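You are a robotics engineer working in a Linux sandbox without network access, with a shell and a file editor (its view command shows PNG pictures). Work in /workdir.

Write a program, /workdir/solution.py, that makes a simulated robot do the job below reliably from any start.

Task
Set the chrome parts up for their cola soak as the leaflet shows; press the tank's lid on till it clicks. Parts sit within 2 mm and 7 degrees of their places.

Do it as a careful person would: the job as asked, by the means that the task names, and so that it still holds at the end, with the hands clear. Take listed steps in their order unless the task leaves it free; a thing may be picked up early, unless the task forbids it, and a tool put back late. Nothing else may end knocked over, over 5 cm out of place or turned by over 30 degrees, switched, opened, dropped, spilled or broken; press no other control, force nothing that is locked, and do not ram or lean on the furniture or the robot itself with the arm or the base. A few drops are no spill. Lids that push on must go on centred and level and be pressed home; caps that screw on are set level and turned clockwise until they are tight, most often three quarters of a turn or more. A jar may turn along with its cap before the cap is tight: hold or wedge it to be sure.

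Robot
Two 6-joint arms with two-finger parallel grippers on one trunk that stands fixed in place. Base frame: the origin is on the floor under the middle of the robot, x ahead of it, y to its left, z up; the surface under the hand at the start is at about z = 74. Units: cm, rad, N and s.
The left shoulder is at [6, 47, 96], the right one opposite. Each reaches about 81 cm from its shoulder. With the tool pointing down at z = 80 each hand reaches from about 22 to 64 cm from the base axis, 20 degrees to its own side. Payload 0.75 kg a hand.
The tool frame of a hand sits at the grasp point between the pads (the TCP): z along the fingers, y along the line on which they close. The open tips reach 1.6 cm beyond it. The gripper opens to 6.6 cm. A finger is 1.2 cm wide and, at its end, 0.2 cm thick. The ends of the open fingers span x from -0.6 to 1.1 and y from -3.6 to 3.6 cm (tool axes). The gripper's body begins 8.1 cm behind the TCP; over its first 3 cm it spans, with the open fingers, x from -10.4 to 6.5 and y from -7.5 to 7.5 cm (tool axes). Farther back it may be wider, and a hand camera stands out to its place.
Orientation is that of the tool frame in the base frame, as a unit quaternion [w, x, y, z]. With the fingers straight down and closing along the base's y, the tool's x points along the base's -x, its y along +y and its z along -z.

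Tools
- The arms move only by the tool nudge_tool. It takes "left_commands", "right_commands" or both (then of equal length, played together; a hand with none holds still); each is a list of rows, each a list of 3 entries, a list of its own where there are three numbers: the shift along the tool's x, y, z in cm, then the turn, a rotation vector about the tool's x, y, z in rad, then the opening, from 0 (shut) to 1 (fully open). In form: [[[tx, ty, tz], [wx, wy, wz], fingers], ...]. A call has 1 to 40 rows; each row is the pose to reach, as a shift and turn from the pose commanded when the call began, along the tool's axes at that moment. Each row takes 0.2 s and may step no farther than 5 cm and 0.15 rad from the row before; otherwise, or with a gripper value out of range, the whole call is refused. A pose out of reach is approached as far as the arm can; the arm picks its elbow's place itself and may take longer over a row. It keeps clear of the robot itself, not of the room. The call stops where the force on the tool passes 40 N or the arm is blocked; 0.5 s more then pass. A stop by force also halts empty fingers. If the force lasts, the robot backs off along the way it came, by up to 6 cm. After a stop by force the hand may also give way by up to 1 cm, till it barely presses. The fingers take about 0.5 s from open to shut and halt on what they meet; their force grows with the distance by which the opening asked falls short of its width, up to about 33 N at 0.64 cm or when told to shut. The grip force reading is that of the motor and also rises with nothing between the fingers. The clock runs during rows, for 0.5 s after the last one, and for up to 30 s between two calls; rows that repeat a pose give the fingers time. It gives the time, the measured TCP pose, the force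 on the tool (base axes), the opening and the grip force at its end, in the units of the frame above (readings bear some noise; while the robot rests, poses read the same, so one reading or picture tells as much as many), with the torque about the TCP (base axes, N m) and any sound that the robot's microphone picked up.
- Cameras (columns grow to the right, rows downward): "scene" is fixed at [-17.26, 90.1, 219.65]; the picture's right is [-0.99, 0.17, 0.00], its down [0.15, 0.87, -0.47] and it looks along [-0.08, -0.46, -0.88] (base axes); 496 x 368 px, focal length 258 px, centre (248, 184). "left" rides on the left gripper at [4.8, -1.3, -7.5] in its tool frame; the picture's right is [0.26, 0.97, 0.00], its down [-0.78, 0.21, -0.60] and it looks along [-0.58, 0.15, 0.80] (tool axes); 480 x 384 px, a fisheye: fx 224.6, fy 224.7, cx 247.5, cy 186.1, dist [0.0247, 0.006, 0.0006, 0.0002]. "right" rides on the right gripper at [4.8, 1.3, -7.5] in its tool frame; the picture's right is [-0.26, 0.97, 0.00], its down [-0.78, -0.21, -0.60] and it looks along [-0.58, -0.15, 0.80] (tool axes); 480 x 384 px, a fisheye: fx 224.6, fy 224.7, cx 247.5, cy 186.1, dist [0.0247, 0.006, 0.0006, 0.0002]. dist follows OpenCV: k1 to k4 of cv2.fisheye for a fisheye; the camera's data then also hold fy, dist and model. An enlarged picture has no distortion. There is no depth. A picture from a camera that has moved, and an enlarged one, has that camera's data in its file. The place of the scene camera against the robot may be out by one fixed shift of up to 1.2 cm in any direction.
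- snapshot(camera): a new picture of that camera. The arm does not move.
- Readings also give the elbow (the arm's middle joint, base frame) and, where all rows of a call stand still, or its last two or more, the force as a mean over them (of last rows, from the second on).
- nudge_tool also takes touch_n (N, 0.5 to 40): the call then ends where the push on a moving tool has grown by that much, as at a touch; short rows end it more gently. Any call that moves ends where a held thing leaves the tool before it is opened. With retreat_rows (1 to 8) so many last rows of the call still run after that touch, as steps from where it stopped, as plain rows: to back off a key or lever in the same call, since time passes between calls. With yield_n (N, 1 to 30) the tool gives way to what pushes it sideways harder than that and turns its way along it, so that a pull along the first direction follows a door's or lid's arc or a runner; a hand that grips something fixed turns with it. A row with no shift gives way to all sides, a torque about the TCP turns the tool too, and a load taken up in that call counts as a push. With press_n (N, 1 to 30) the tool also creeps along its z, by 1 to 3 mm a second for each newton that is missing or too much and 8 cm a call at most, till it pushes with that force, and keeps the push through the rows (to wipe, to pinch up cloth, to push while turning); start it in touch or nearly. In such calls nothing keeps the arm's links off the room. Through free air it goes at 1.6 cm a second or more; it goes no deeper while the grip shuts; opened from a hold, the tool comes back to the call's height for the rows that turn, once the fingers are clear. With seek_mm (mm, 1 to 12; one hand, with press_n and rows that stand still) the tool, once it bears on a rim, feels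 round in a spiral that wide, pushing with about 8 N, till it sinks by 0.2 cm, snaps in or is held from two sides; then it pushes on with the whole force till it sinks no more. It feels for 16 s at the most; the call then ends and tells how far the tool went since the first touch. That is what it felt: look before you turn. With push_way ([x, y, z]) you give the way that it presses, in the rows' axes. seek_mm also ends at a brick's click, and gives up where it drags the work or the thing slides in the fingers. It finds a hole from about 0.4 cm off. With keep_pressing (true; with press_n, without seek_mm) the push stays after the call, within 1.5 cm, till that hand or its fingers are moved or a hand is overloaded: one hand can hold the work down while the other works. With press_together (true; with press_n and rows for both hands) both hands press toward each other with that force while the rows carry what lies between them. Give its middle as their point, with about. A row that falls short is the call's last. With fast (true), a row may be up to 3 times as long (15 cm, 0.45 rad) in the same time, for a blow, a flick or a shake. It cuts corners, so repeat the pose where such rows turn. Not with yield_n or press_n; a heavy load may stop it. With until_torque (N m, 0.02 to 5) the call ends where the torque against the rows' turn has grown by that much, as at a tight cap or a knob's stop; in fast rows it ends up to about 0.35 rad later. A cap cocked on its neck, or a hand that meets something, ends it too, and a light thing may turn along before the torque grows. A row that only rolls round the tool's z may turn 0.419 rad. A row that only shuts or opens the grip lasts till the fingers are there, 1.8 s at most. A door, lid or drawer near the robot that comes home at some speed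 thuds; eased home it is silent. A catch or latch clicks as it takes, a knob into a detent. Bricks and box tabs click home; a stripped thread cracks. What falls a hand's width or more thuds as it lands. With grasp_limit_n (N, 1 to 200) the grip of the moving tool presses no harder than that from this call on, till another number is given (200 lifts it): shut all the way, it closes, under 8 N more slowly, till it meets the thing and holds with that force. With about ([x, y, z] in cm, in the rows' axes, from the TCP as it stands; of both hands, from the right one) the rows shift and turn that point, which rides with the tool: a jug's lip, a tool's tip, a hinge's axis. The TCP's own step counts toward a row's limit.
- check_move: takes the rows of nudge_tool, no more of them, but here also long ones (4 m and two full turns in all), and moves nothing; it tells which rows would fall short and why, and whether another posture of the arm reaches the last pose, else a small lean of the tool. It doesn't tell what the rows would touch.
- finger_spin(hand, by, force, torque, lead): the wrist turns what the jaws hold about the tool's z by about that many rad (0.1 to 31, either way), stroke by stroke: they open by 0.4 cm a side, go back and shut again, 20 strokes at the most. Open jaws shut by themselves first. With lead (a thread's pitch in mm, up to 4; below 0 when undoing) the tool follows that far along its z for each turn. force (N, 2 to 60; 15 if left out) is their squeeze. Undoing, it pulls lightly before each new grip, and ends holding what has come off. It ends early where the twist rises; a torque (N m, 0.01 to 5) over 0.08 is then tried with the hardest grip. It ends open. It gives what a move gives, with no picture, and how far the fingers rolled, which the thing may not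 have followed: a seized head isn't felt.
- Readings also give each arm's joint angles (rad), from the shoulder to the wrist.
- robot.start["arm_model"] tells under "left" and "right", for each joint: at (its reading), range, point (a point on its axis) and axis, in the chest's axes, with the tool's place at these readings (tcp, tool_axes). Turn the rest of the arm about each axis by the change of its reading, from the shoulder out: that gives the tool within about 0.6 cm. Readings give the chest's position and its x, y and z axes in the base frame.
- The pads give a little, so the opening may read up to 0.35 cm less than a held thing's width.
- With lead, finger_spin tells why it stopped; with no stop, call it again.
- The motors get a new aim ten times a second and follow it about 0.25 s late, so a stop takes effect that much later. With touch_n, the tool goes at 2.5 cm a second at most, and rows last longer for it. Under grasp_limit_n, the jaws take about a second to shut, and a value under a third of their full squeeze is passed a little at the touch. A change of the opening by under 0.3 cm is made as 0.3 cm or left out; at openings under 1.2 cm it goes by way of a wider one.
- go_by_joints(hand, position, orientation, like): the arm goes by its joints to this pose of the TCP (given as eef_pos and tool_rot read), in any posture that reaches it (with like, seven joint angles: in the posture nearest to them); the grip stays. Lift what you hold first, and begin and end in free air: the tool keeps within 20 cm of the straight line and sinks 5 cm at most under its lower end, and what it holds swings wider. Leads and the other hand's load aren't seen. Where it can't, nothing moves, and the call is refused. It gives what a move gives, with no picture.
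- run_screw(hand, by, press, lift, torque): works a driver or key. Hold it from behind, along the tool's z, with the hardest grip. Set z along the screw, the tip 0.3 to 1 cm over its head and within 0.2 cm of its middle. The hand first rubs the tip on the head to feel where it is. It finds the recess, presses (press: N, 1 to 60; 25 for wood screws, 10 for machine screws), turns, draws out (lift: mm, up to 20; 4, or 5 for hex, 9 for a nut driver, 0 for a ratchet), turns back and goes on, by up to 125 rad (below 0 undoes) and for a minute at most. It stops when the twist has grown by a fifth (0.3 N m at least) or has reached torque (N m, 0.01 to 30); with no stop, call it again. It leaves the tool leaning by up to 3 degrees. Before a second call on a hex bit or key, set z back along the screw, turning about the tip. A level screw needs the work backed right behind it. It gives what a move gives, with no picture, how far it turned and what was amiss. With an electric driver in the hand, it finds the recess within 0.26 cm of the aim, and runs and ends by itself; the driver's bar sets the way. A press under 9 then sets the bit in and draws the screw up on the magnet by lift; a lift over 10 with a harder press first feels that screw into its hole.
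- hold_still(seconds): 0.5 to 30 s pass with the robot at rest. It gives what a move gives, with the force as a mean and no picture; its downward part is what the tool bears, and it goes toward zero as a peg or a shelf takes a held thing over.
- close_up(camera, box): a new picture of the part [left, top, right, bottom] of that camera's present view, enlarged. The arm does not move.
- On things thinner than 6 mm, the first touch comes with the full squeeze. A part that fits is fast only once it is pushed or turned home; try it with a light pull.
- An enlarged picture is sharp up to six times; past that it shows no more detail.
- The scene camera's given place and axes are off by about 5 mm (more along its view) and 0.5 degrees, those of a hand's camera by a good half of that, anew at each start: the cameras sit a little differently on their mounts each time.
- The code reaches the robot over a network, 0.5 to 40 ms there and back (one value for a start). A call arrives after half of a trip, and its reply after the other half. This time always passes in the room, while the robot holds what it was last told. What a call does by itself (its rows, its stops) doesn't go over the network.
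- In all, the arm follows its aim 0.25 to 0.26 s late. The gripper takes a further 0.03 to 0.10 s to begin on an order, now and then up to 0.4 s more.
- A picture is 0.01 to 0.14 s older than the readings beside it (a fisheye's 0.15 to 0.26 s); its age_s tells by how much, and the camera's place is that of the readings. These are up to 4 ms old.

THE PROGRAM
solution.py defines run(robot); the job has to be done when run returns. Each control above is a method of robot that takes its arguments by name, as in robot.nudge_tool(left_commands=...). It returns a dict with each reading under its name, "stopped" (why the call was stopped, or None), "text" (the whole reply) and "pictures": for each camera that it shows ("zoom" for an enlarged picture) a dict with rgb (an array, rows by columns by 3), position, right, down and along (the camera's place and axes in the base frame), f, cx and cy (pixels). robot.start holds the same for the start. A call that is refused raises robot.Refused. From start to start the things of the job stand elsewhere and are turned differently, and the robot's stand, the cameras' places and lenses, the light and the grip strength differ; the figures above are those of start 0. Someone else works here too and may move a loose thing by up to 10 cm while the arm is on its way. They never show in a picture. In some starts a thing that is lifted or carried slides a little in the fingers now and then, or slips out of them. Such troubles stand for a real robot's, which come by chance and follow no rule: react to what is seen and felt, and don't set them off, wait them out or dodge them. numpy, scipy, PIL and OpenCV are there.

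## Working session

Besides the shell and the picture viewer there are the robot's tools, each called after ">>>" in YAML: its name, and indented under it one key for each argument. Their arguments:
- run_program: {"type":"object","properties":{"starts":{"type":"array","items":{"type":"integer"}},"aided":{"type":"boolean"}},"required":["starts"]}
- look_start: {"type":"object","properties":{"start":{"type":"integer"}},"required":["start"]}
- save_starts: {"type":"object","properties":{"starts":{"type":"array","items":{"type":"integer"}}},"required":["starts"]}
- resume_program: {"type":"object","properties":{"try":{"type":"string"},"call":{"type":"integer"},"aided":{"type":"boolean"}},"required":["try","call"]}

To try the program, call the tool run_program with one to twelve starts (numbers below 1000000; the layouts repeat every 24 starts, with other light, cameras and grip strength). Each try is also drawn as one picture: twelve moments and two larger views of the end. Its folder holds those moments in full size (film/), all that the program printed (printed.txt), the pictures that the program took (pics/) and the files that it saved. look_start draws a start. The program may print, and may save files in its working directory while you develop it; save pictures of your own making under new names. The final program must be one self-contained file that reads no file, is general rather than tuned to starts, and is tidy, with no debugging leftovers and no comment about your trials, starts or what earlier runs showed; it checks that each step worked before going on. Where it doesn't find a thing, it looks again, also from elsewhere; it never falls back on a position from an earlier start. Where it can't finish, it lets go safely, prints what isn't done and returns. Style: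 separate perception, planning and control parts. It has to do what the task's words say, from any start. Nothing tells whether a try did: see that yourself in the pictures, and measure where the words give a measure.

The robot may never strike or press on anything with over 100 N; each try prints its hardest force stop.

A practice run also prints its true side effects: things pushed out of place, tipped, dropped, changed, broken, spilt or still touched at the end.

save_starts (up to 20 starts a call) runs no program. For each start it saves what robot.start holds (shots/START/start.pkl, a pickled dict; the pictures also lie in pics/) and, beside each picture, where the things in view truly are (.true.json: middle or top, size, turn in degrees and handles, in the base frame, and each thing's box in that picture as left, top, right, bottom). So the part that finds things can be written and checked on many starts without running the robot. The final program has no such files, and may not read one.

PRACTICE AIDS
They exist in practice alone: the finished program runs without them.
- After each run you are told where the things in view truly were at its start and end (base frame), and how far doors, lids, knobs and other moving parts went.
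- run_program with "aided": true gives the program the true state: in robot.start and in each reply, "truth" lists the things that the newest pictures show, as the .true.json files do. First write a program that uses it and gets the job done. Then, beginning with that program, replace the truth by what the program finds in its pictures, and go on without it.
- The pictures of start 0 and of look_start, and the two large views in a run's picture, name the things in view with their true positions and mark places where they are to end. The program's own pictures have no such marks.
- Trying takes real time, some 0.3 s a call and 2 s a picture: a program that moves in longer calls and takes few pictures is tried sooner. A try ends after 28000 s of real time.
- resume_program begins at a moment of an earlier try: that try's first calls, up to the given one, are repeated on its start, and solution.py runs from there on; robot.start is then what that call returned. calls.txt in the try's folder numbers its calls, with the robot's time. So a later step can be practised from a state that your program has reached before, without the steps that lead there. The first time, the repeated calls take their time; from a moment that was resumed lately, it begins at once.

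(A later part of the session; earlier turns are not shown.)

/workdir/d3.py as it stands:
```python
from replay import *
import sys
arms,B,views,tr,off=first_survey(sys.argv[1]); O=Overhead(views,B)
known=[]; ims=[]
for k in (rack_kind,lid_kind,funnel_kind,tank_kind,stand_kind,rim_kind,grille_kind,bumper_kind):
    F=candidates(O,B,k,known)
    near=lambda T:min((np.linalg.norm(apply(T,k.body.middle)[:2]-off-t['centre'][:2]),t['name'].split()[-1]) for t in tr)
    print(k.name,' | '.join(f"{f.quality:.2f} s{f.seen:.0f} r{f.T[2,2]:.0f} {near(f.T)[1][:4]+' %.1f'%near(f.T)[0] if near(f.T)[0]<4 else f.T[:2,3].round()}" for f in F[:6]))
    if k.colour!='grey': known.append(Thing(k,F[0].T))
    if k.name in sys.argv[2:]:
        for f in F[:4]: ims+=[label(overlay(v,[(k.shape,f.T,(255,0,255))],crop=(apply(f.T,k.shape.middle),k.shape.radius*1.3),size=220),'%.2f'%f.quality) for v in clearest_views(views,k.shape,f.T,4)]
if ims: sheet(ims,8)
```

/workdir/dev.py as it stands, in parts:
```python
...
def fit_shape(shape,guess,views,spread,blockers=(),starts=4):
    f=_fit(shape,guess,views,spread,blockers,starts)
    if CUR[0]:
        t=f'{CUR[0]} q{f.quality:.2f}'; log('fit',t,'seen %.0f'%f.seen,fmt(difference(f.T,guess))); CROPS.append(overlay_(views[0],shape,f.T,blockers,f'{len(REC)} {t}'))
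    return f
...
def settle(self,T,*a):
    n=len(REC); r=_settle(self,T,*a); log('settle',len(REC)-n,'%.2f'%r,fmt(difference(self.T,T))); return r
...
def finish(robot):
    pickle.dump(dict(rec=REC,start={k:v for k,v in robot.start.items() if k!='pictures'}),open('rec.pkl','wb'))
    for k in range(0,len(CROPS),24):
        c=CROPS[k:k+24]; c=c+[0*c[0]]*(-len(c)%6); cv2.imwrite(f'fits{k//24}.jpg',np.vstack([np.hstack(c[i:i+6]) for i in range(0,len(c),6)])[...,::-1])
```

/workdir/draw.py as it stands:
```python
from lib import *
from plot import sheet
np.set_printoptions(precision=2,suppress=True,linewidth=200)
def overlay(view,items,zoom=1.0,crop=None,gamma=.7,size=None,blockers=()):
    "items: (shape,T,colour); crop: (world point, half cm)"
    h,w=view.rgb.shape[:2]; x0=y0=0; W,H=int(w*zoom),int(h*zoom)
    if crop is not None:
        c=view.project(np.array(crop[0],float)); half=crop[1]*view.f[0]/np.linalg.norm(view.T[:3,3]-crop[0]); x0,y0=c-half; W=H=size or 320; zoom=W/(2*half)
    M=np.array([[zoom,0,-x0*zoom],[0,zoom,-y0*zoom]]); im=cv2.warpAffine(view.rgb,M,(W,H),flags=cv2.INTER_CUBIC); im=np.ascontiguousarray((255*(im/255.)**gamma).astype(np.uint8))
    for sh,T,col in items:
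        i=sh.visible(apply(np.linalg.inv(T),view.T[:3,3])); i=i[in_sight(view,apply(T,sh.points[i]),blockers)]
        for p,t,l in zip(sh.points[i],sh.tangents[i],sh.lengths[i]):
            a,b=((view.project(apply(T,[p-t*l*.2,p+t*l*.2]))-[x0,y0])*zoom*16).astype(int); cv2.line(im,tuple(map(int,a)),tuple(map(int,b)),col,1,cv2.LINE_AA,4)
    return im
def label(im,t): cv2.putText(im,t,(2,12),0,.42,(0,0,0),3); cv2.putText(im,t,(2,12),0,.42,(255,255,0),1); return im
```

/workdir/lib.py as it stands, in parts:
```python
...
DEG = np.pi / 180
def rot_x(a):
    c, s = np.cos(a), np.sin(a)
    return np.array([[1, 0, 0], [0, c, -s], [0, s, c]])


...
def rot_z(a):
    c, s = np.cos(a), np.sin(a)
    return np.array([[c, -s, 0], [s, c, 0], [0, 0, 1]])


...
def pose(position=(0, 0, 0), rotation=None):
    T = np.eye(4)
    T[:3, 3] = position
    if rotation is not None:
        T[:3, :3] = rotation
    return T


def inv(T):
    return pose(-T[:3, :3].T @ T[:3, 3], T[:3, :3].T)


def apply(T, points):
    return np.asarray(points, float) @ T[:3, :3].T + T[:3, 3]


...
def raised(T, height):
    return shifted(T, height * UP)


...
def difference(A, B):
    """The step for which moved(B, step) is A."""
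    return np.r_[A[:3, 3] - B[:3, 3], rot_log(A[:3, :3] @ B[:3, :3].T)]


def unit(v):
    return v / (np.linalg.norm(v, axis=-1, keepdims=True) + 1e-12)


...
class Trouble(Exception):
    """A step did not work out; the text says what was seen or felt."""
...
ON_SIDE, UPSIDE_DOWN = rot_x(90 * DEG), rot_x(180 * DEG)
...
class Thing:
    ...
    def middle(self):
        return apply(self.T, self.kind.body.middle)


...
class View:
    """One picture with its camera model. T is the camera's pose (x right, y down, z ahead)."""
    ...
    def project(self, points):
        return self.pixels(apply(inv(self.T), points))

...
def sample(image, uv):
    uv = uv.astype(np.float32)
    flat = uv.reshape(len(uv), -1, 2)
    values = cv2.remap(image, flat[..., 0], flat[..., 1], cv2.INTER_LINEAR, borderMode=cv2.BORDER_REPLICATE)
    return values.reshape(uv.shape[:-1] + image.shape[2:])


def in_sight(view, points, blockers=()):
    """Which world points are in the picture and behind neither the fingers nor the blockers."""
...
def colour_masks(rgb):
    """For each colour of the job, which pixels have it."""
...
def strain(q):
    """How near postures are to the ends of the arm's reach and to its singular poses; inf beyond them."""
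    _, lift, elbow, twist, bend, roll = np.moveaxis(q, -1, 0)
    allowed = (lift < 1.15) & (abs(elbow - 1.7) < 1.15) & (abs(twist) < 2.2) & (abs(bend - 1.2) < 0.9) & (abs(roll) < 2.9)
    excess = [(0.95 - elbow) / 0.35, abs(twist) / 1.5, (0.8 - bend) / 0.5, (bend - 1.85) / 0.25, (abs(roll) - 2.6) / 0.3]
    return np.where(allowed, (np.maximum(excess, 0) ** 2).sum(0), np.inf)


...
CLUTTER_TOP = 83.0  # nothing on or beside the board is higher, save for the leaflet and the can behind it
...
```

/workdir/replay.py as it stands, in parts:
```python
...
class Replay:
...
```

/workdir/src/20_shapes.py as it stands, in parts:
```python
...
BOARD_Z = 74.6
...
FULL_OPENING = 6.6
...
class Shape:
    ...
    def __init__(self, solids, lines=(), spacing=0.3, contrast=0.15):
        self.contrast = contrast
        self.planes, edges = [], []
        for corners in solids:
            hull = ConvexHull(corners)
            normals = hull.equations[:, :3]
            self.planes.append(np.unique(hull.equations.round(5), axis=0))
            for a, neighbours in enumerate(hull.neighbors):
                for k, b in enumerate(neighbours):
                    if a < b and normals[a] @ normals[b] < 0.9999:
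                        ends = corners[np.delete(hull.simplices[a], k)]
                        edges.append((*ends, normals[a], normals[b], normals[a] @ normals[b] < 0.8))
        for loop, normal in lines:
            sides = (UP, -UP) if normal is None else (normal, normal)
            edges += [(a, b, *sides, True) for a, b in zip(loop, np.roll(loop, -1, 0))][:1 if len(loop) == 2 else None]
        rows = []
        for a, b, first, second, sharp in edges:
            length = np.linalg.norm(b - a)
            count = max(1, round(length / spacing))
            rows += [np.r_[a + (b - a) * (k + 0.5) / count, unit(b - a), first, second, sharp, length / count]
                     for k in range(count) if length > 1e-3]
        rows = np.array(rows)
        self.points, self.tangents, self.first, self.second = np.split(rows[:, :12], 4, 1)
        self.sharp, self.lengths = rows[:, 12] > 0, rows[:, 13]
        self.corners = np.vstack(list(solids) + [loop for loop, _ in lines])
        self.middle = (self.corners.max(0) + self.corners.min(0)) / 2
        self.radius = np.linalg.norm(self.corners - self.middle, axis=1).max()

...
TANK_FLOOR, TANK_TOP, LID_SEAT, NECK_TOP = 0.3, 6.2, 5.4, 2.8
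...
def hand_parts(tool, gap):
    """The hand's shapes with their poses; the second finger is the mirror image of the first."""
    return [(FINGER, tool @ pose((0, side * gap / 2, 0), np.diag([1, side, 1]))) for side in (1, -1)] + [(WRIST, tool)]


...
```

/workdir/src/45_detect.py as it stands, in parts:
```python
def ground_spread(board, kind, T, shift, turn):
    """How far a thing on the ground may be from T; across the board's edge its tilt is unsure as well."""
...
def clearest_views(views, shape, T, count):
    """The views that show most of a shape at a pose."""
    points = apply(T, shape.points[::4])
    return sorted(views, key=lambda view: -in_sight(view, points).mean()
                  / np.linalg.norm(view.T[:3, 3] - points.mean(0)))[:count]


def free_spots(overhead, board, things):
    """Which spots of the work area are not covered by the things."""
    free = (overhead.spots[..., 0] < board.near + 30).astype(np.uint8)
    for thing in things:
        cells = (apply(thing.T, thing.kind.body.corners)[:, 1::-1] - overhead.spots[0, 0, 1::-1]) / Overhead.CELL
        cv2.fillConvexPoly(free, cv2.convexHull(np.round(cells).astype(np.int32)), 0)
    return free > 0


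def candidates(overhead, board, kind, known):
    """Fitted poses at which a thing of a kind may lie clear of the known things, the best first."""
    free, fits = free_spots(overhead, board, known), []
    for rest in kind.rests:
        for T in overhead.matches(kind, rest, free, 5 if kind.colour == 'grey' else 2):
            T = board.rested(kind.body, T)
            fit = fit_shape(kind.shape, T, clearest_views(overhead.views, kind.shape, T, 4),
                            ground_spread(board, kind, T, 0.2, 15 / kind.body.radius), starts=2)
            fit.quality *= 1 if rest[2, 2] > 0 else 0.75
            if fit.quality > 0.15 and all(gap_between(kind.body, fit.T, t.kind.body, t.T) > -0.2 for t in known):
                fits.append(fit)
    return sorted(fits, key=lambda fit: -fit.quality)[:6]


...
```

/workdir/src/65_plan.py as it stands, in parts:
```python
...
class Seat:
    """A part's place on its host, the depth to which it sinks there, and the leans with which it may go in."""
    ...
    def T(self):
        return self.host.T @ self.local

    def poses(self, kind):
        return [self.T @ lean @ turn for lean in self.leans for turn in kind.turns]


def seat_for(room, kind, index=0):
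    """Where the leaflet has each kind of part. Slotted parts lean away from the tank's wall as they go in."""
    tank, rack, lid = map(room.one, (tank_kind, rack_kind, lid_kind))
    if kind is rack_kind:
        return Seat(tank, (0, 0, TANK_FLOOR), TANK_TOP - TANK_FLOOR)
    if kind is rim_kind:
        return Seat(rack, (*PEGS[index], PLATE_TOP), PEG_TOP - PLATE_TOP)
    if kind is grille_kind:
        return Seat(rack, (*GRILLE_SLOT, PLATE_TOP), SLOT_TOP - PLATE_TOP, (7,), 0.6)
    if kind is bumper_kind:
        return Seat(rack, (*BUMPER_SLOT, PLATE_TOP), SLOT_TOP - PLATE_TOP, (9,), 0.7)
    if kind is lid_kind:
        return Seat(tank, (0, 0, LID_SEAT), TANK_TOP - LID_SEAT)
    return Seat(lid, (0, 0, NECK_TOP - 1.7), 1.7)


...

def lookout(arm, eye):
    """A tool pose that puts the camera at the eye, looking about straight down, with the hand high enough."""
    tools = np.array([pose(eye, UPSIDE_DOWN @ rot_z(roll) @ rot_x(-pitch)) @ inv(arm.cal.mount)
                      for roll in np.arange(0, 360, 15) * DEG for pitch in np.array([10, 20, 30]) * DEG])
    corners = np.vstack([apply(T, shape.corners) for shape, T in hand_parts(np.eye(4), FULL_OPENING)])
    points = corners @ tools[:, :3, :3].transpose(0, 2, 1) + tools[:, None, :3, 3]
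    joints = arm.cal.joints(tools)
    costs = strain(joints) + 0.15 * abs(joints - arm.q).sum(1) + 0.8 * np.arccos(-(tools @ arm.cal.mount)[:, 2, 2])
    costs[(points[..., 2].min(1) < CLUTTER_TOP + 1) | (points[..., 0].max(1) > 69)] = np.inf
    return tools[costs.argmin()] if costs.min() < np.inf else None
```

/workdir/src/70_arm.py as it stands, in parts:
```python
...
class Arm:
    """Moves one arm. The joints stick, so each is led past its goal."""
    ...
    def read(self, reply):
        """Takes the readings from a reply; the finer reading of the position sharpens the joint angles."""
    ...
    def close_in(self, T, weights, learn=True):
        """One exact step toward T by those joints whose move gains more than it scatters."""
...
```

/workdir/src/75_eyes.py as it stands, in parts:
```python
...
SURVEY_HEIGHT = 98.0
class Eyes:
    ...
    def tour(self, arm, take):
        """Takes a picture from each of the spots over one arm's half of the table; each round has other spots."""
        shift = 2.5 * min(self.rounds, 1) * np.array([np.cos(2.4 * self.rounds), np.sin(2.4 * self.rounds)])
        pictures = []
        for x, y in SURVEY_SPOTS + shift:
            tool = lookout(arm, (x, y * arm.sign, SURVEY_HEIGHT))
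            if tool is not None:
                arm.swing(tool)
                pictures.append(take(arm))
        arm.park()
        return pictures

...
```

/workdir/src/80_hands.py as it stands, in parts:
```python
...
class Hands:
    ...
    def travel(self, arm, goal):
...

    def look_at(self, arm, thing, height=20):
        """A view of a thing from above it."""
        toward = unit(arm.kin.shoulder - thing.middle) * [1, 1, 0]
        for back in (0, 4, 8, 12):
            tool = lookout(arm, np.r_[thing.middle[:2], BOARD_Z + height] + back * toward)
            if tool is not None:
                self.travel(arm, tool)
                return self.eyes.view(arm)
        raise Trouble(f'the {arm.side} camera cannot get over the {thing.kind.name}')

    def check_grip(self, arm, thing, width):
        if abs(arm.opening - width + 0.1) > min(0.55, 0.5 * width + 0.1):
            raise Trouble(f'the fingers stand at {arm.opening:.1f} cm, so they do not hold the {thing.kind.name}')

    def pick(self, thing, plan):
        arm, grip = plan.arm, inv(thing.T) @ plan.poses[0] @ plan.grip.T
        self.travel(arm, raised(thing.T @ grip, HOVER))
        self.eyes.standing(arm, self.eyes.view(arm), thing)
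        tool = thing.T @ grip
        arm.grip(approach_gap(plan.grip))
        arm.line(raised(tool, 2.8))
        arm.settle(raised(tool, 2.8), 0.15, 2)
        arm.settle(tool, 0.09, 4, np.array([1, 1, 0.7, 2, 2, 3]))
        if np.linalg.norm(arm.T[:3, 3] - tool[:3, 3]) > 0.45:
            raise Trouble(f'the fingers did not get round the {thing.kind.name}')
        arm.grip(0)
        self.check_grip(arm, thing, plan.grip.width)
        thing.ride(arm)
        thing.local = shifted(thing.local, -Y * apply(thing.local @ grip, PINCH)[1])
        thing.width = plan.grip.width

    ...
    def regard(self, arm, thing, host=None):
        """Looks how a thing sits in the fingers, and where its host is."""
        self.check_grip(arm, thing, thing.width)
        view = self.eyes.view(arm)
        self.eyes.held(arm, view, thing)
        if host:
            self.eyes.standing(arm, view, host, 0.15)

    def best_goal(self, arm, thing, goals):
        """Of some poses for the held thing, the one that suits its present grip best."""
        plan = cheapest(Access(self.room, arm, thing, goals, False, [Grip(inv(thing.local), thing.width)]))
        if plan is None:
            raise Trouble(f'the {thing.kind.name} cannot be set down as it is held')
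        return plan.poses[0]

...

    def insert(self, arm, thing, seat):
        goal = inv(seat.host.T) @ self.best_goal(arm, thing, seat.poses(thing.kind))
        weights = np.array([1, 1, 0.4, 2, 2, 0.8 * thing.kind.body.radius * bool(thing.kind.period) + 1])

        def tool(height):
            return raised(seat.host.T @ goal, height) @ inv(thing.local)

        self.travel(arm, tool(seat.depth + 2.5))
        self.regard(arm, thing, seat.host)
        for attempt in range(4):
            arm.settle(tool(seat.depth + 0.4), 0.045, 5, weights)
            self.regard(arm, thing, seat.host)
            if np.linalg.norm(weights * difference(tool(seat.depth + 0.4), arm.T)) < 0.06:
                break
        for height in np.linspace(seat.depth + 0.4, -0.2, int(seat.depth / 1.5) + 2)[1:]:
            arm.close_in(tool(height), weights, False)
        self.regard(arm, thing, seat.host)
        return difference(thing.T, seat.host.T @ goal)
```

View /workdir/v/a.png

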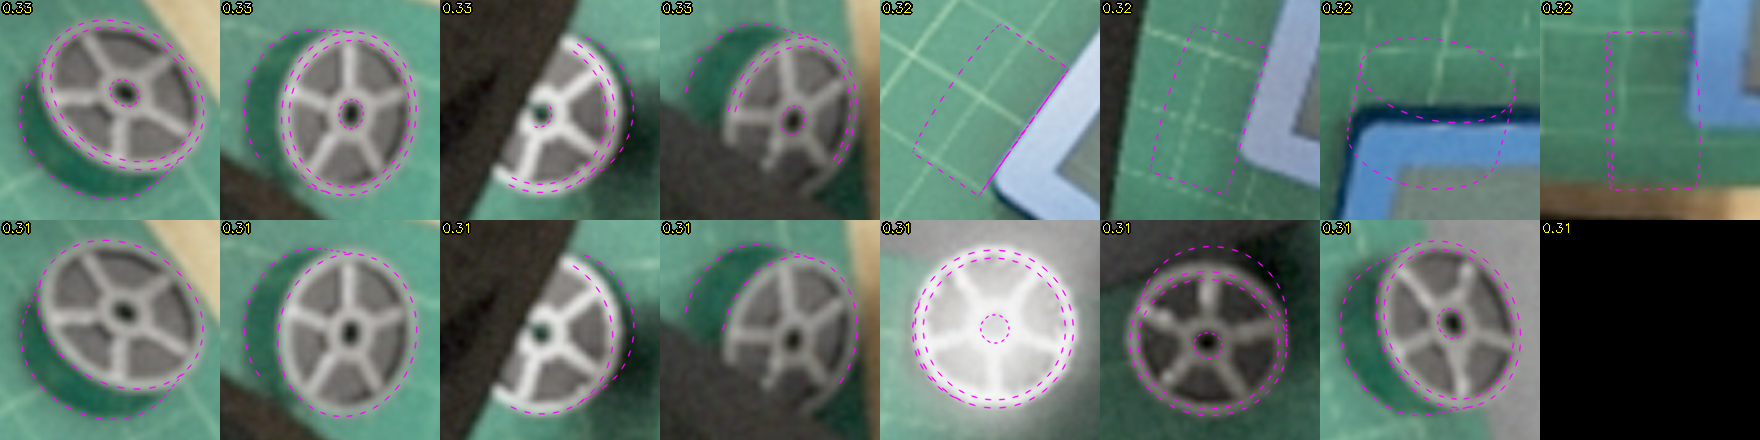

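```bash
cd /workdir && cat > c3.py <<'E'
from replay import *
import sys
R=Replay(sys.argv[1]); A={s:Arm(R,s) for s in('left','right')}
for i,(n,k,r) in enumerate(R.rec):
    if r is None or 'left_joint angles' not in r: continue
    old={s:a.q for s,a in A.items()}
    for a in A.values(): a.read(r)
    if n=='go_by_joints' and int(sys.argv[2])<=i<=int(sys.argv[3]):
        a=A[k['hand']]; c=np.delete(k['like'],2); print(i+1,'t%.1f'%r['t'],'q',a.q,'cmd-q0',((c-old[a.side])*1e3).round().astype(int),'moved',((a.q-old[a.side])*1e3).round().astype(int),'lead',((c-a.q)*1e3).round().astype(int))
E
python3 c3.py runs/016_start0 0 100; python3 -c "
from replay import *
R=Replay('runs/016_start0'); print(R.rec[80][2]['text']); print(R.rec[82][2]['text'])"
```

```text
53 t90.7 q [0.61 0.92 0.92 0.37 1.1  2.13] cmd-q0 [  0 -40  -7  17  -9  -9] moved [ 0  3 -2  9 -4 -4] lead [  0 -43  -5   8  -5  -5]
54 t91.4 q [0.61 0.9  0.92 0.38 1.09 2.13] cmd-q0 [  0 -54  -7  13   6   0] moved [  1 -15  -1  10  -1  -1] lead [ -1 -39  -6   3   7   1]
55 t92.2 q [0.61 0.95 0.92 0.38 1.07 2.11] cmd-q0 [  0  43  -7   2 -30 -18] moved [  0  50   1   0 -23 -20] lead [ 0 -7 -8  2 -7  2]
56 t92.9 q [0.61 0.96 0.93 0.38 1.07 2.11] cmd-q0 [  0  -4  -7   2 -14  10] moved [ 0  4  1  0 -3  4] lead [  0  -8  -8   2 -11   6]
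57 t93.7 q [0.61 0.96 0.92 0.38 1.06 2.11] cmd-q0 [  0 -24  -7   2 -15   2] moved [  0   2  -1   0 -10   2] lead [  0 -27  -6   2  -5   0]
58 t94.4 q [0.61 0.96 0.92 0.38 1.07 2.12] cmd-q0 [  0 -44  -7   2  12   2] moved [ 0 -2  1 -2  9  3] lead [  0 -42  -8   4   3  -1]
62 t101.5 q [0.63 0.57 1.68 0.53 0.78 1.75] cmd-q0 [  0   2  -7  34  -1 -53] moved [ -3   6   2  25  -2 -37] lead [  3  -4  -9   9   1 -16]
63 t102.3 q [0.63 0.57 1.68 0.54 0.78 1.73] cmd-q0 [  0  -1  -7  23   8 -34] moved [ -4   5   0  14   4 -17] lead [  4  -5  -7  10   4 -17]
65 t104.2 q [0.63 0.52 1.68 0.54 0.82 1.74] cmd-q0 [  0 -84  -7 -18  36  31] moved [  0 -51   0 -12  30  21] lead [  0 -33  -7  -6   6  10]
79 t121.3 q [ 0.35  0.98  0.87  0.11  1.18 -0.38] cmd-q0 [  0  45  -7  15 -39  11] moved [  0  49   2  15 -37   7] lead [ 0 -4 -9  0 -2  4]
80 t122.0 q [ 0.35  0.98  0.87  0.1   1.17 -0.38] cmd-q0 [  0 -19  -7 -14  -5  -3] moved [  0   0   1 -12  -4  -4] lead [  0 -19  -8  -2  -1   1]
81 t122.8 q [ 0.35  0.99  0.87  0.1   1.17 -0.38] cmd-q0 [  0 -19  -7   9   3  -3] moved [ 0  1  1  0 -2  0] lead [  0 -20  -8   9   5  -3]
82 t123.5 q [ 0.35  0.98  0.88  0.11  1.18 -0.38] cmd-q0 [  0 -36  -7  10   3   8] moved [ 0 -2  2 10  7  2] lead [  0 -35  -9   0  -4   6]
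t: 122.8
left_eef_pos: [61.04, 24.92, 79.27]
left_tool_rot: [0.055, 0.344, 0.936, -0.045]
left_force: [3.9, -1.9, -0.1]
left_moment: [0.05, 0.04, -0.03]
left_opening: 2.58
left_grasp_force: 0.0
left_joint angles: [0.351, 0.986, 0.0, 0.874, 0.096, 1.173, -0.384]
left_elbow: [32.6, 37.29, 107.58]
right_eef_pos: [27.07, -36.22, 102.28]
right_tool_rot: [0.007, -0.247, 0.969, -0.002]
right_force: [0.2, -0.1, -1.0]
right_moment: [-0.01, 0.01, 0.0]
right_opening: 6.6
right_grasp_force: 0.1
right_joint angles: [0.478, -0.407, 0.0, 2.1, -0.007, 1.435, -0.021]
right_elbow: [0.3, -49.9, 125.89]
chest position: [-0.01, -0.01, 96.0]
chest axes: [[1.0, 0.0, 0.0], [0.0, 1.0, 0.0], [0.0, 0.0, 1.0]]
t: 124.8
left_eef_pos: [60.86, 24.86, 79.35]
left_tool_rot: [0.052, 0.337, 0.939, -0.049]
left_force: [1.0, 0.0, -0.8]
left_mean force: [0.84, -0.1, -0.37]
left_moment: [-0.03, -0.02, 0.01]
left_opening: 0.92
left_grasp_force: 32.7
left_joint angles: [0.351, 0.984, 0.0, 0.874, 0.105, 1.18, -0.375]
left_elbow: [32.6, 37.29, 107.58]
right_eef_pos: [27.05, -36.24, 102.29]
right_tool_rot: [0.007, -0.247, 0.969, -0.002]
right_force: [0.6, 0.9, 0.0]
right_mean force: [0.27, 0.07, -0.1]
right_moment: [0.02, 0.0, 0.0]
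right_opening: 6.6
right_grasp_force: 0.0
right_joint angles: [0.478, -0.407, 0.0, 2.1, -0.007, 1.435, -0.021]
right_elbow: [0.3, -49.9, 125.89]
left joints allow a turn about the tool's z of: [2.618, -3.316]
chest position: [-0.01, -0.01, 96.0]
chest axes: [[1.0, 0.0, 0.0], [0.0, 1.0, 0.0], [0.0, 0.0, 1.0]]
```

```bash
cd /workdir && python3 - <<'E'
s=open('src/20_shapes.py').read()
s=s.replace('''        self.planes, edges = [], []
''','''        self.planes, edges, faces, rng = [], [], [np.zeros((0, 6))], np.random.default_rng(0)
''')
s=s.replace('''            for a, neighbours in enumerate(hull.neighbors):
''','''            a, b, c = corners[hull.simplices.T]
            areas = np.linalg.norm(np.cross(b - a, c - a), axis=1)
            facets = rng.choice(len(areas), 150, p=areas / areas.sum())
            mixes = rng.dirichlet((2, 2, 2), (150, 1))
            faces.append(np.c_[(mixes @ corners[hull.simplices[facets]])[:, 0], normals[facets]])
            for a, neighbours in enumerate(hull.neighbors):
''')
s=s.replace('''        self.corners = np.vstack(list(solids)''','''        self.face_points, self.face_normals = np.split(np.vstack(faces), 2, 1)
        self.corners = np.vstack(list(solids)''')
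open('src/20_shapes.py','w').write(s)
s=open('src/45_detect.py').read()
s=s.replace('''def free_spots(''','''def chrome_share(views, shape, T):
    """How much of a shape's top is without colour in the views, as chrome is that mirrors the ceiling."""
    points = apply(T, shape.face_points[shape.face_normals @ T[2, :3] > 0.85])
    colours = np.vstack([sample(view.rgb, view.project(points)[:, None])[in_sight(view, points), 0] for view in views])
    return colour_masks(colours)['grey'].sum() / max(len(colours), 1)


def free_spots(''')
s=s.replace('''            fit = fit_shape(kind.shape, T, clearest_views(overhead.views, kind.shape, T, 4),
                            ground_spread(board, kind, T, 0.2, 15 / kind.body.radius), starts=2)
            fit.quality *= 1 if rest[2, 2] > 0 else 0.75
''','''            views = clearest_views(overhead.views, kind.shape, T, 4)
            fit = fit_shape(kind.shape, T, views, ground_spread(board, kind, T, 0.2, 15 / kind.body.radius), starts=2)
            fit.quality *= 1 if rest[2, 2] > 0 else 0.75
            if kind.colour == 'grey':
                fit.quality *= min(1, chrome_share(views, kind.shape, fit.T) / 0.7)
''')
open('src/45_detect.py','w').write(s)

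s=open('src/65_plan.py').read()
a=s.index('def lookout(')
s=s[:a]+'''def lookouts(arm, eye):
    """Tool poses that put the camera at the eye, looking about straight down, with their costs; the best first."""
    tools = np.array([pose(eye, UPSIDE_DOWN @ rot_z(roll) @ rot_x(-pitch)) @ inv(arm.cal.mount)
                      for roll in np.arange(0, 360, 15) * DEG for pitch in np.array([10, 20, 30]) * DEG])
    corners = np.vstack([apply(T, shape.corners) for shape, T in hand_parts(np.eye(4), FULL_OPENING)])
    points = corners @ tools[:, :3, :3].transpose(0, 2, 1) + tools[:, None, :3, 3]
    joints = arm.cal.joints(tools)
    costs = strain(joints) + 0.15 * abs(joints - arm.q).sum(1) + 0.8 * np.arccos(-(tools @ arm.cal.mount)[:, 2, 2])
    costs[(points[..., 2].min(1) < CLUTTER_TOP + 1) | (points[..., 0].max(1) > 69)] = np.inf
    return [(costs[k], tools[k]) for k in np.argsort(costs) if costs[k] < np.inf]


def viewpoint(arm, picture, thing):
    """A tool pose above a thing from which the hand's camera, with its picture's lens, sees most of it."""
    points, toward = apply(thing.T, thing.kind.shape.points[::3]), unit((arm.kin.shoulder - thing.middle) * [1, 1, 0])
    view, options = View(picture, None), []
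    for back, height in itertools.product((0, 4, 8, 12), (20, 23)):
        for cost, tool in lookouts(arm, np.r_[thing.middle[:2], BOARD_Z + height] + back * toward)[:12]:
            view.T = tool @ arm.cal.mount
            view.blockers = [(shape, T, 0.3) for shape, T in hand_parts(tool, FULL_OPENING)[:2]]
            options.append((cost + back / 12 + height / 20 - 8 * in_sight(view, points).mean(), tool))
    if not options:
        raise Trouble(f'the {arm.side} camera cannot get over the {thing.kind.name}')
    return min(options, key=lambda option: option[0])[1]
'''
s=s.replace("        return Seat(tank, (0, 0, TANK_FLOOR), TANK_TOP - TANK_FLOOR)","        return Seat(tank, (0, 0, TANK_FLOOR), 0.1)")
open('src/65_plan.py','w').write(s)

s=open('src/75_eyes.py').read()
s=s.replace('''            tool = lookout(arm, (x, y * arm.sign, SURVEY_HEIGHT))
            if tool is not None:
''','''            for _, tool in lookouts(arm, (x, y * arm.sign, SURVEY_HEIGHT))[:1]:
''')
open('src/75_eyes.py','w').write(s)

s=open('src/80_hands.py').read()
a=s.index('    def look_at'); b=s.index('    def check_grip')
s=s[:a]+'''    def look_at(self, arm, thing):
        self.travel(arm, viewpoint(arm, arm.robot.start['pictures'][arm.side], thing))
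        return self.eyes.view(arm)

'''+s[b:]
s=s.replace('''        arm.settle(raised(tool, 2.8), 0.15, 2)
        arm.settle(tool, 0.09, 4, np.array([1, 1, 0.7, 2, 2, 3]))''','''        arm.settle(raised(tool, 2.8), 0.25, 2)
        arm.settle(tool, 0.14, 4, np.array([1, 1, 0.8, 2, 2, 3]))''')
a=s.index('    def insert')
s=s[:a]+'''    def lower(self, arm, tool, weights):
        """Goes straight down in exact steps."""
        drop = arm.T[2, 3] - tool[2, 3]
        for height in np.linspace(drop, 0, int(abs(drop) / 2.2) + 2)[1:]:
            arm.close_in(raised(tool, height), weights, False)

    def insert(self, arm, thing, seat):
        goal = inv(seat.host.T) @ self.best_goal(arm, thing, seat.poses(thing.kind))
        weights = np.array([1, 1, 0.4, 2, 2, 0.8 * thing.kind.body.radius * bool(thing.kind.period) + 1])

        def tool(height):
            return raised(seat.host.T @ goal, height) @ inv(thing.local)

        hover = max(seat.depth + 2.5, BOARD_Z + TANK_TOP + 1.3 - seat.T[2, 3])
        self.travel(arm, tool(hover))
        self.regard(arm, thing, None if thing.kind is rack_kind else seat.host)
        arm.settle(tool(hover), 0.2, 2, weights)
        self.lower(arm, tool(seat.depth + 0.4), weights)
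        for attempt in range(4):
            arm.settle(tool(seat.depth + 0.4), 0.045, 5, weights)
            self.regard(arm, thing, seat.host)
            if np.linalg.norm(weights * difference(tool(seat.depth + 0.4), arm.T)) < 0.06:
                break
        self.lower(arm, tool(-0.2), weights)
        self.regard(arm, thing, seat.host)
        return difference(thing.T, seat.host.T @ goal)
'''
open('src/80_hands.py','w').write(s)
s=open('dev.py').read()
s=s.replace("start={k:v for k,v in robot.start.items() if k!='pictures'})","start=robot.start)")
open('dev.py','w').write(s)
E
python3 build.py dev.py t_a.py;  python3 d3.py runs/016_start0
```

```text
rack 0.45 s744 r1 rack 0.0
lid 0.70 s462 r1 lid 0.0 | 0.30 s450 r1 lid 2.8
funnel 0.51 s115 r1 funn 0.0 | 0.19 s155 r0 funn 3.6
tank 0.59 s230 r1 tank 0.0 | 0.40 s241 r1 tank 4.0
funnel stand 0.62 s97 r1 stan 0.0
rim 0.33 s89 r1 rim 0.0 | 0.31 s53 r-1 rim 0.0 | 0.31 s84 r1 rim 0.1 | 0.30 s49 r-1 rim 0.1 | 0.23 s54 r-0 rim 0.2 | 0.21 s57 r-0 rim 0.3
grille 0.44 s89 r1 gril 0.1 | 0.26 s95 r1 bump 1.8
bumper 0.30 s214 r1 bump 0.0 | 0.23 s145 r0 [ 48. -37.] | 0.20 s189 r1 bump 3.0 | 0.17 s186 r0 bump 1.1 | 0.15 s191 r-0 bump 3.3
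```

>>> run_program:
  starts: [0]

```text
start 0: the program ran to its end; ended at 207 s after 185 calls; force stops 0; side effects: none; picture: runs/017_start0/film.png
truly, at the start (base frame, cm): yellow soak rack middle [60.8, 24.9, 76.9], turned 136.0 degrees; large chrome rim middle [41.1, 30.7, 75.5], turned -96.0 degrees; large chrome rim middle [39.3, 19.1, 75.5], turned -61.0 degrees; large chrome grille middle [39.2, 25.6, 76.1], turned 170.0 degrees; long chrome bumper middle [35.8, -6.2, 75.7], turned -53.0 degrees; small red funnel middle [45.9, -10.6, 77.1], turned 8.0 degrees; blue tank lid middle [59.8, -22.5, 76.0], turned -90.0 degrees; glass soak tank middle [57.8, 1.0, 77.7], turned -90.0 degrees; wooden funnel stand middle [45.3, -20.5, 75.6], turned -90.0 degrees; green project board middle [64.8, 1.0, 74.3], turned -90.0 degrees; shipping label middle [45.5, -43.0, 81.5], turned -90.0 degrees; label feeder middle [48.1, -43.0, 77.7], turned -90.0 degrees; teal club t-shirt middle [50.4, 54.1, 78.1], its own corners (two of the hem, then the upper outer ends) [[36.9, 58.5, 74.2], [50.5, 55.9, 74.1], [41.9, 46.5, 74.3], [43.5, 62.0, 74.1]], the middle of its top edge [64.4, 53.2, 74.9], 13% lying open
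truly, at the end (base frame, cm): yellow soak rack middle [44.7, 6.3, 77.4], turned -100.0 degrees; large chrome rim middle [45.4, 10.6, 77.4], turned -166.0 degrees; large chrome rim middle [39.3, 19.1, 75.5], turned -61.0 degrees; large chrome grille middle [39.2, 25.6, 76.1], turned 170.0 degrees; long chrome bumper middle [35.8, -6.2, 75.7], turned -53.0 degrees; small red funnel middle [45.9, -10.6, 77.1], turned 8.0 degrees; blue tank lid middle [59.8, -22.5, 76.0], turned -90.0 degrees; glass soak tank middle [44.8, 6.1, 77.7], turned -101.0 degrees; green project board middle [64.8, 1.0, 74.3], turned -90.0 degrees; shipping label middle [45.5, -43.0, 81.5], turned -90.0 degrees; wooden funnel stand middle [45.3, -20.5, 75.6], turned -90.0 degrees; label feeder middle [48.1, -43.0, 77.7], turned -90.0 degrees; brown carton left wall middle [28.0, -59.0, 74.8], turned to 2.0 degrees (shut 90.0, open 0.0); chrome soak leaflet middle [80.9, 1.0, 87.9], turned -90.0 degrees; brown carton left bottom flap middle [19.5, -59.0, 74.8], turned to 0.0 degrees (shut 90.0, open 0.0); brown carton left top flap middle [36.5, -59.0, 74.8], turned to 0.0 degrees (shut 90.0, open 0.0)
truly, parts that move: brown carton left wall turns from 90 (shut) to 0 (open) degrees: 2 at the start, 2 to 2 on the way, 2 at the end; brown carton left bottom flap turns from 90 (shut) to 0 (open) degrees: 0 at the start, 0 to 0 on the way, 0 at the end; brown carton left top flap turns from 90 (shut) to 0 (open) degrees: 0 at the start, 0 to 0 on the way, 0 at the end; brown carton front bottom flap turns from 90 (shut) to 0 (open) degrees: 0 at the start, 0 to 0 on the way, 0 at the end; brown carton front top flap turns from 90 (shut) to 0 (open) degrees: 0 at the start, 0 to 0 on the way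, 0 at the end
trouble the rim is not where it was
```

```bash
cd /workdir && tail -n +17 runs/017_start0/log.txt | grep -v "anchor True"; python3 c3.py runs/017_start0 100 200 | cut -c1-150
```

```text
[63] settle 2 0.22 (1.2 1.7 -0.4 mm; -1.2 1.3 0.4 deg)
[63] release left tank
[73] fit tank q0.64 seen 90 (3.2 3.2 -0.7 mm; 0.2 -0.1 1.1 deg)
[73] plan rack 0.7792511315395614
[73] pick rack left
[78] fit rack q0.66 seen 199 (0.2 0.1 -0.2 mm; -0.1 0.1 -0.1 deg)
[81] settle 1 0.09 (-0.8 0.0 -0.2 mm; -0.6 0.6 -0.3 deg)
[84] settle 3 0.10 (-0.8 -0.3 -0.0 mm; -0.4 1.5 0.1 deg)
[85] insert left rack 
[90] fit rack held q0.56 seen 122 (0.7 0.1 1.1 mm; 0.2 -1.0 -0.1 deg)
[91] settle 1 0.17 (0.6 -1.3 1.9 mm; 0.2 -1.4 -0.1 deg)
[100] settle 5 0.09 (-0.6 -0.3 -0.4 mm; 1.7 -0.1 0.1 deg)
[102] fit rack held q0.54 seen 123 (0.3 -0.1 -0.2 mm; -0.2 -0.2 0.0 deg)
[102] fit tank q0.54 seen 26 (-0.1 -0.1 0.5 mm; -0.2 0.0 -0.3 deg)
[107] settle 5 0.08 (0.1 0.4 -0.6 mm; 1.5 -0.4 -0.2 deg)
[109] fit rack held q0.53 seen 122 (0.1 -0.0 0.0 mm; 0.0 -0.1 -0.0 deg)
[109] fit tank q0.55 seen 27 (0.1 0.0 -0.2 mm; -0.1 -0.1 -0.1 deg)
[114] settle 5 0.09 (-0.3 -0.3 1.6 mm; 1.4 -0.4 0.0 deg)
[116] fit rack held q0.55 seen 122 (0.0 -0.0 0.1 mm; -0.0 -0.1 0.1 deg)
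[116] fit tank q0.54 seen 27 (-0.1 -0.2 0.2 mm; 0.1 -0.3 -0.1 deg)
[121] settle 5 0.09 (0.6 -0.3 0.5 mm; 1.3 -0.5 -0.0 deg)
[123] fit rack held q0.55 seen 122 (0.1 -0.1 0.0 mm; -0.1 -0.2 -0.1 deg)
[123] fit tank q0.56 seen 27 (-0.0 -0.1 0.1 mm; -0.0 -0.2 -0.0 deg)
[126] fit rack held q0.53 seen 123 (-0.3 -0.5 -0.1 mm; -1.0 0.5 -0.0 deg)
[126] fit tank q0.54 seen 26 (0.0 0.0 -0.1 mm; -0.0 -0.1 0.0 deg)
[126] RESULT rack (0.5 1.1 1.9 mm; 0.4 0.6 -0.0 deg)
[126] release left rack tank
[132] fit tank q0.63 seen 66 (-0.1 0.1 -0.2 mm; 0.2 0.7 0.2 deg)
[133] fit rack q0.60 seen 200 (-0.6 1.5 2.7 mm; 0.3 0.0 0.3 deg)
[133] AFTER rack [-0.14 -0.09  0.57]
[133] plan rim 0.4780743260901509
[133] pick rim left
[138] fit rim q0.77 seen 28 (-0.0 0.1 0.0 mm; -0.0 -0.0 -0.0 deg)
[140] settle 0 0.10 (-0.8 -0.5 0.4 mm; -0.1 0.5 0.4 deg)
[143] settle 3 0.06 (-0.1 -0.2 -0.6 mm; 0.2 0.6 0.2 deg)
[144] insert left rim 
[150] fit rim held q0.73 seen 26 (-0.0 0.2 -0.2 mm; -0.3 0.3 -0.0 deg)
[151] fit rack q0.57 seen 123 (0.5 -0.1 -0.3 mm; -0.2 0.1 0.1 deg)
[151] settle 0 0.09 (-0.4 0.6 -1.3 mm; 0.0 0.6 -0.1 deg)
[159] settle 5 0.07 (-0.4 0.5 -0.5 mm; -0.2 0.4 0.1 deg)
[162] fit rim held q0.74 seen 26 (0.0 0.0 0.1 mm; 0.0 -0.1 -0.0 deg)
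[163] fit rack q0.56 seen 121 (-0.1 0.1 -0.3 mm; -0.0 -0.0 0.0 deg)
[168] settle 5 0.08 (0.4 -0.7 -0.2 mm; -0.5 0.1 0.0 deg)
[171] fit rim held q0.73 seen 26 (0.0 0.0 0.0 mm; 0.0 -0.0 -0.0 deg)
[172] fit rack q0.54 seen 119 (-0.0 -0.0 -0.0 mm; -0.0 0.0 -0.0 deg)
[176] fit rim held q0.75 seen 26 (0.0 0.1 0.1 mm; 0.3 -0.1 -0.0 deg)
[177] fit rack q0.55 seen 118 (0.3 -0.2 -0.1 mm; -0.1 -0.0 -0.0 deg)
[177] RESULT rim (1.9 -3.3 14.5 mm; -0.7 -0.7 0.0 deg)
[177] release left rim rack
[184] fit rack q0.56 seen 202 (-1.2 1.0 0.5 mm; 0.2 0.0 0.6 deg)
[185] fit rim q0.14 seen 24 (0.2 0.2 -0.1 mm; -0.0 -0.0 0.0 deg)
103 t144.1 q [ 0.83  0.98  0.86 -0.04  1.35  2.29] cmd-q0 [  0 -43  -7   0   1  -7] moved [ 0 -1  1  0  3 -6] lead [  0 -42  -8   0  -3  -1]
104 t144.8 q [ 0.83  0.98  0.86 -0.04  1.34  2.29] cmd-q0 [  0 -24  -7   0  -8   1] moved [  0   0   0   0 -13  -1] lead [  0 -24  -7   0   5   2]
105 t145.5 q [ 0.83  0.98  0.86 -0.04  1.35  2.29] cmd-q0 [  0 -24  -7   0  13   7] moved [ 1  0  2 -2  9  7] lead [ -1 -23  -9   2   4   0]
106 t146.2 q [ 0.83  0.98  0.86 -0.04  1.36  2.28] cmd-q0 [  0 -44  -7   0   3  -6] moved [-1 -1 -1  4  4 -9] lead [  1 -44  -6  -4  -1   3]
107 t147.0 q [ 0.83  0.97  0.86 -0.05  1.35  2.29] cmd-q0 [  0 -24  -7  -8  -4   7] moved [ 0 -1  4 -5 -8  2] lead [  0 -23 -11  -3   3   5]
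110 t148.8 q [ 0.83  0.97  0.87 -0.04  1.35  2.29] cmd-q0 [  0 -24  -7   1   3  -3] moved [ 0  0  2  0 -1  0] lead [  0 -24 -10   1   4  -3]
111 t149.6 q [ 0.83  0.97  0.86 -0.04  1.36  2.29] cmd-q0 [  0 -46  -7   1   3   1] moved [ 0  0 -7  1 11  0] lead [  0 -46  -1   0  -8   1]
112 t150.4 q [ 0.83  0.97  0.87 -0.04  1.35  2.28] cmd-q0 [ 0 -5 -7  1 -5 -5] moved [  0  -4   9   0 -13  -5] lead [  0  -1 -16   1   8   0]
113 t151.1 q [ 0.83  0.97  0.87 -0.04  1.35  2.29] cmd-q0 [  0 -23  -7   1   5   7] moved [-1  3 -2  2  4  7] lead [  1 -27  -6  -1   1   0]
114 t151.8 q [ 0.83  0.97  0.87 -0.04  1.35  2.29] cmd-q0 [  0 -46  -7   1  -1  -7] moved [ 0 -5  0  0 -2 -5] lead [  0 -41  -8   1   1  -2]
117 t153.7 q [ 0.83  0.97  0.87 -0.04  1.34  2.29] cmd-q0 [ 0  2 -7  1 -1  1] moved [ 1  5  2  0 -8  0] lead [-1 -3 -9  0  7  1]
118 t154.5 q [ 0.83  0.97  0.87 -0.05  1.35  2.29] cmd-q0 [  0 -45  -7  -6  10   1] moved [ 0  0  0 -3 12  0] lead [  0 -44  -8  -3  -2   1]
119 t155.2 q [ 0.83  0.97  0.87 -0.05  1.35  2.29] cmd-q0 [  0 -45  -7   1  -7   1] moved [ 0 -2 -2  0  0  0] lead [  0 -44  -5   1  -7   1]
120 t156.0 q [ 0.83  0.97  0.87 -0.04  1.34  2.28] cmd-q0 [  0 -23  -7   1  -6   1] moved [  0  -1   1   3 -10  -2] lead [  0 -23  -8  -2   4   3]
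121 t156.7 q [ 0.83  0.97  0.87 -0.05  1.34  2.29] cmd-q0 [  0 -23  -7  -7   6   1] moved [ 0  0  0 -5  0  2] lead [  0 -23  -7  -2   6  -1]
124 t158.6 q [ 0.82  0.98  0.87 -0.04  1.34  2.29] cmd-q0 [ 0 11 -7 11 -6  1] moved [-2  7  0  5 -2  0] lead [ 2  4 -7  6 -4  1]
128 t161.8 q [ 0.83  0.95  0.86 -0.04  1.37  2.28] cmd-q0 [  0 -79  -7   1  34   1] moved [  0 -39   0   0  26   0] lead [  0 -39  -8   1   8   1]
141 t177.6 q [ 0.44  0.54  1.86  0.01  0.86 -0.27] cmd-q0 [  0  69  -7  -7 -57  -7] moved [  0  73   0  -7 -49  -5] lead [ 0 -4 -8  0 -8 -2]
142 t178.4 q [ 0.44  0.53  1.85  0.01  0.84 -0.26] cmd-q0 [  0 -44  -7   3 -22   7] moved [  0 -12   0  -2 -16   8] lead [  0 -32  -7   5  -5  -1]
143 t179.2 q [ 0.44  0.54  1.86  0.01  0.84 -0.26] cmd-q0 [ 0  6 -7  3 -3 -1] moved [ 1 11  0  2 -2  0] lead [-1 -5 -8  1 -2 -1]
152 t188.3 q [ 0.77  0.82  1.07 -0.05  1.28 -1.16] cmd-q0 [  0  24  -7   3 -25   7] moved [ -1  27   0   2 -28   7] lead [ 1 -3 -7  1  3  0]
153 t189.1 q [ 0.77  0.85  1.07 -0.05  1.27 -1.16] cmd-q0 [  0  25  -7   3 -18   4] moved [ 0 34  0  0 -8  0] lead [  0  -8  -8   3 -10   4]
154 t189.9 q [ 0.77  0.85  1.11 -0.06  1.2  -1.15] cmd-q0 [  0 -18  44  -4 -84   5] moved [  0   1  37  -2 -74   3] lead [  0 -20   6  -2 -10   2]
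155 t190.6 q [ 0.77  0.86  1.12 -0.06  1.19 -1.15] cmd-q0 [ 0  0 -7 -4 -3  5] moved [ 0  7  7 -3 -5  0] lead [  0  -7 -15  -1   2   5]
156 t191.3 q [ 0.77  0.86  1.11 -0.06  1.19 -1.15] cmd-q0 [  0 -42  -7   3  -3   8] moved [ 0  2 -3  0  2  5] lead [  0 -43  -4   3  -5   3]
157 t192.1 q [ 0.77  0.86  1.11 -0.06  1.19 -1.15] cmd-q0 [  0 -49  -7   3  -3   1] moved [ 0 -6  0  3 -2  0] lead [  0 -44  -8   0  -2   1]
158 t192.8 q [ 0.77  0.86  1.11 -0.06  1.19 -1.15] cmd-q0 [  0 -25  -7  -4  -3   1] moved [ 0  0  0 -3 -2  2] lead [  0 -25  -8  -1  -1  -1]
159 t193.6 q [ 0.77  0.86  1.11 -0.06  1.2  -1.15] cmd-q0 [  0 -45  -7   3   3   1] moved [ 0 -1  0  0  7  0] lead [  0 -44  -7   3  -4   1]
164 t195.5 q [ 0.77  0.86  1.11 -0.06  1.19 -1.15] cmd-q0 [ 0 -1 -7 -4  0  1] moved [ 0  7  0 -3 -1  0] lead [ 0 -8 -8 -1  1  1]
165 t196.2 q [ 0.77  0.86  1.11 -0.06  1.19 -1.15] cmd-q0 [  0 -26  -7   3   2   1] moved [ 0  0 -1  1  0  0] lead [  0 -26  -7   2   1   1]
166 t197.0 q [ 0.77  0.86  1.11 -0.06  1.19 -1.15] cmd-q0 [  0 -26  -7   3   3   1] moved [0 0 0 0 0 0] lead [  0 -26  -7   3   3   1]
167 t197.7 q [ 0.77  0.86  1.11 -0.06  1.19 -1.15] cmd-q0 [  0 -26  -7   3   4   1] moved [0 0 0 0 0 0] lead [  0 -26  -7   3   4   1]
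168 t198.4 q [ 0.77  0.86  1.11 -0.06  1.19 -1.15] cmd-q0 [  0 -26  -7   3   5   1] moved [0 0 0 0 0 0] lead [  0 -26  -7   3   5   1]
173 t200.4 q [ 0.77  0.86  1.11 -0.06  1.17 -1.14] cmd-q0 [  0  29  -7   3 -30   1] moved [  1   7   0   0 -19   2] lead [ -1  22  -7   3 -11  -1]
179 t203.5 q [ 0.77  0.85  1.11 -0.05  1.2  -1.15] cmd-q0 [  0 -81  -7   3  36   1] moved [  0 -40  -2   3  33  -2] lead [  0 -41  -6   0   3   3]
```

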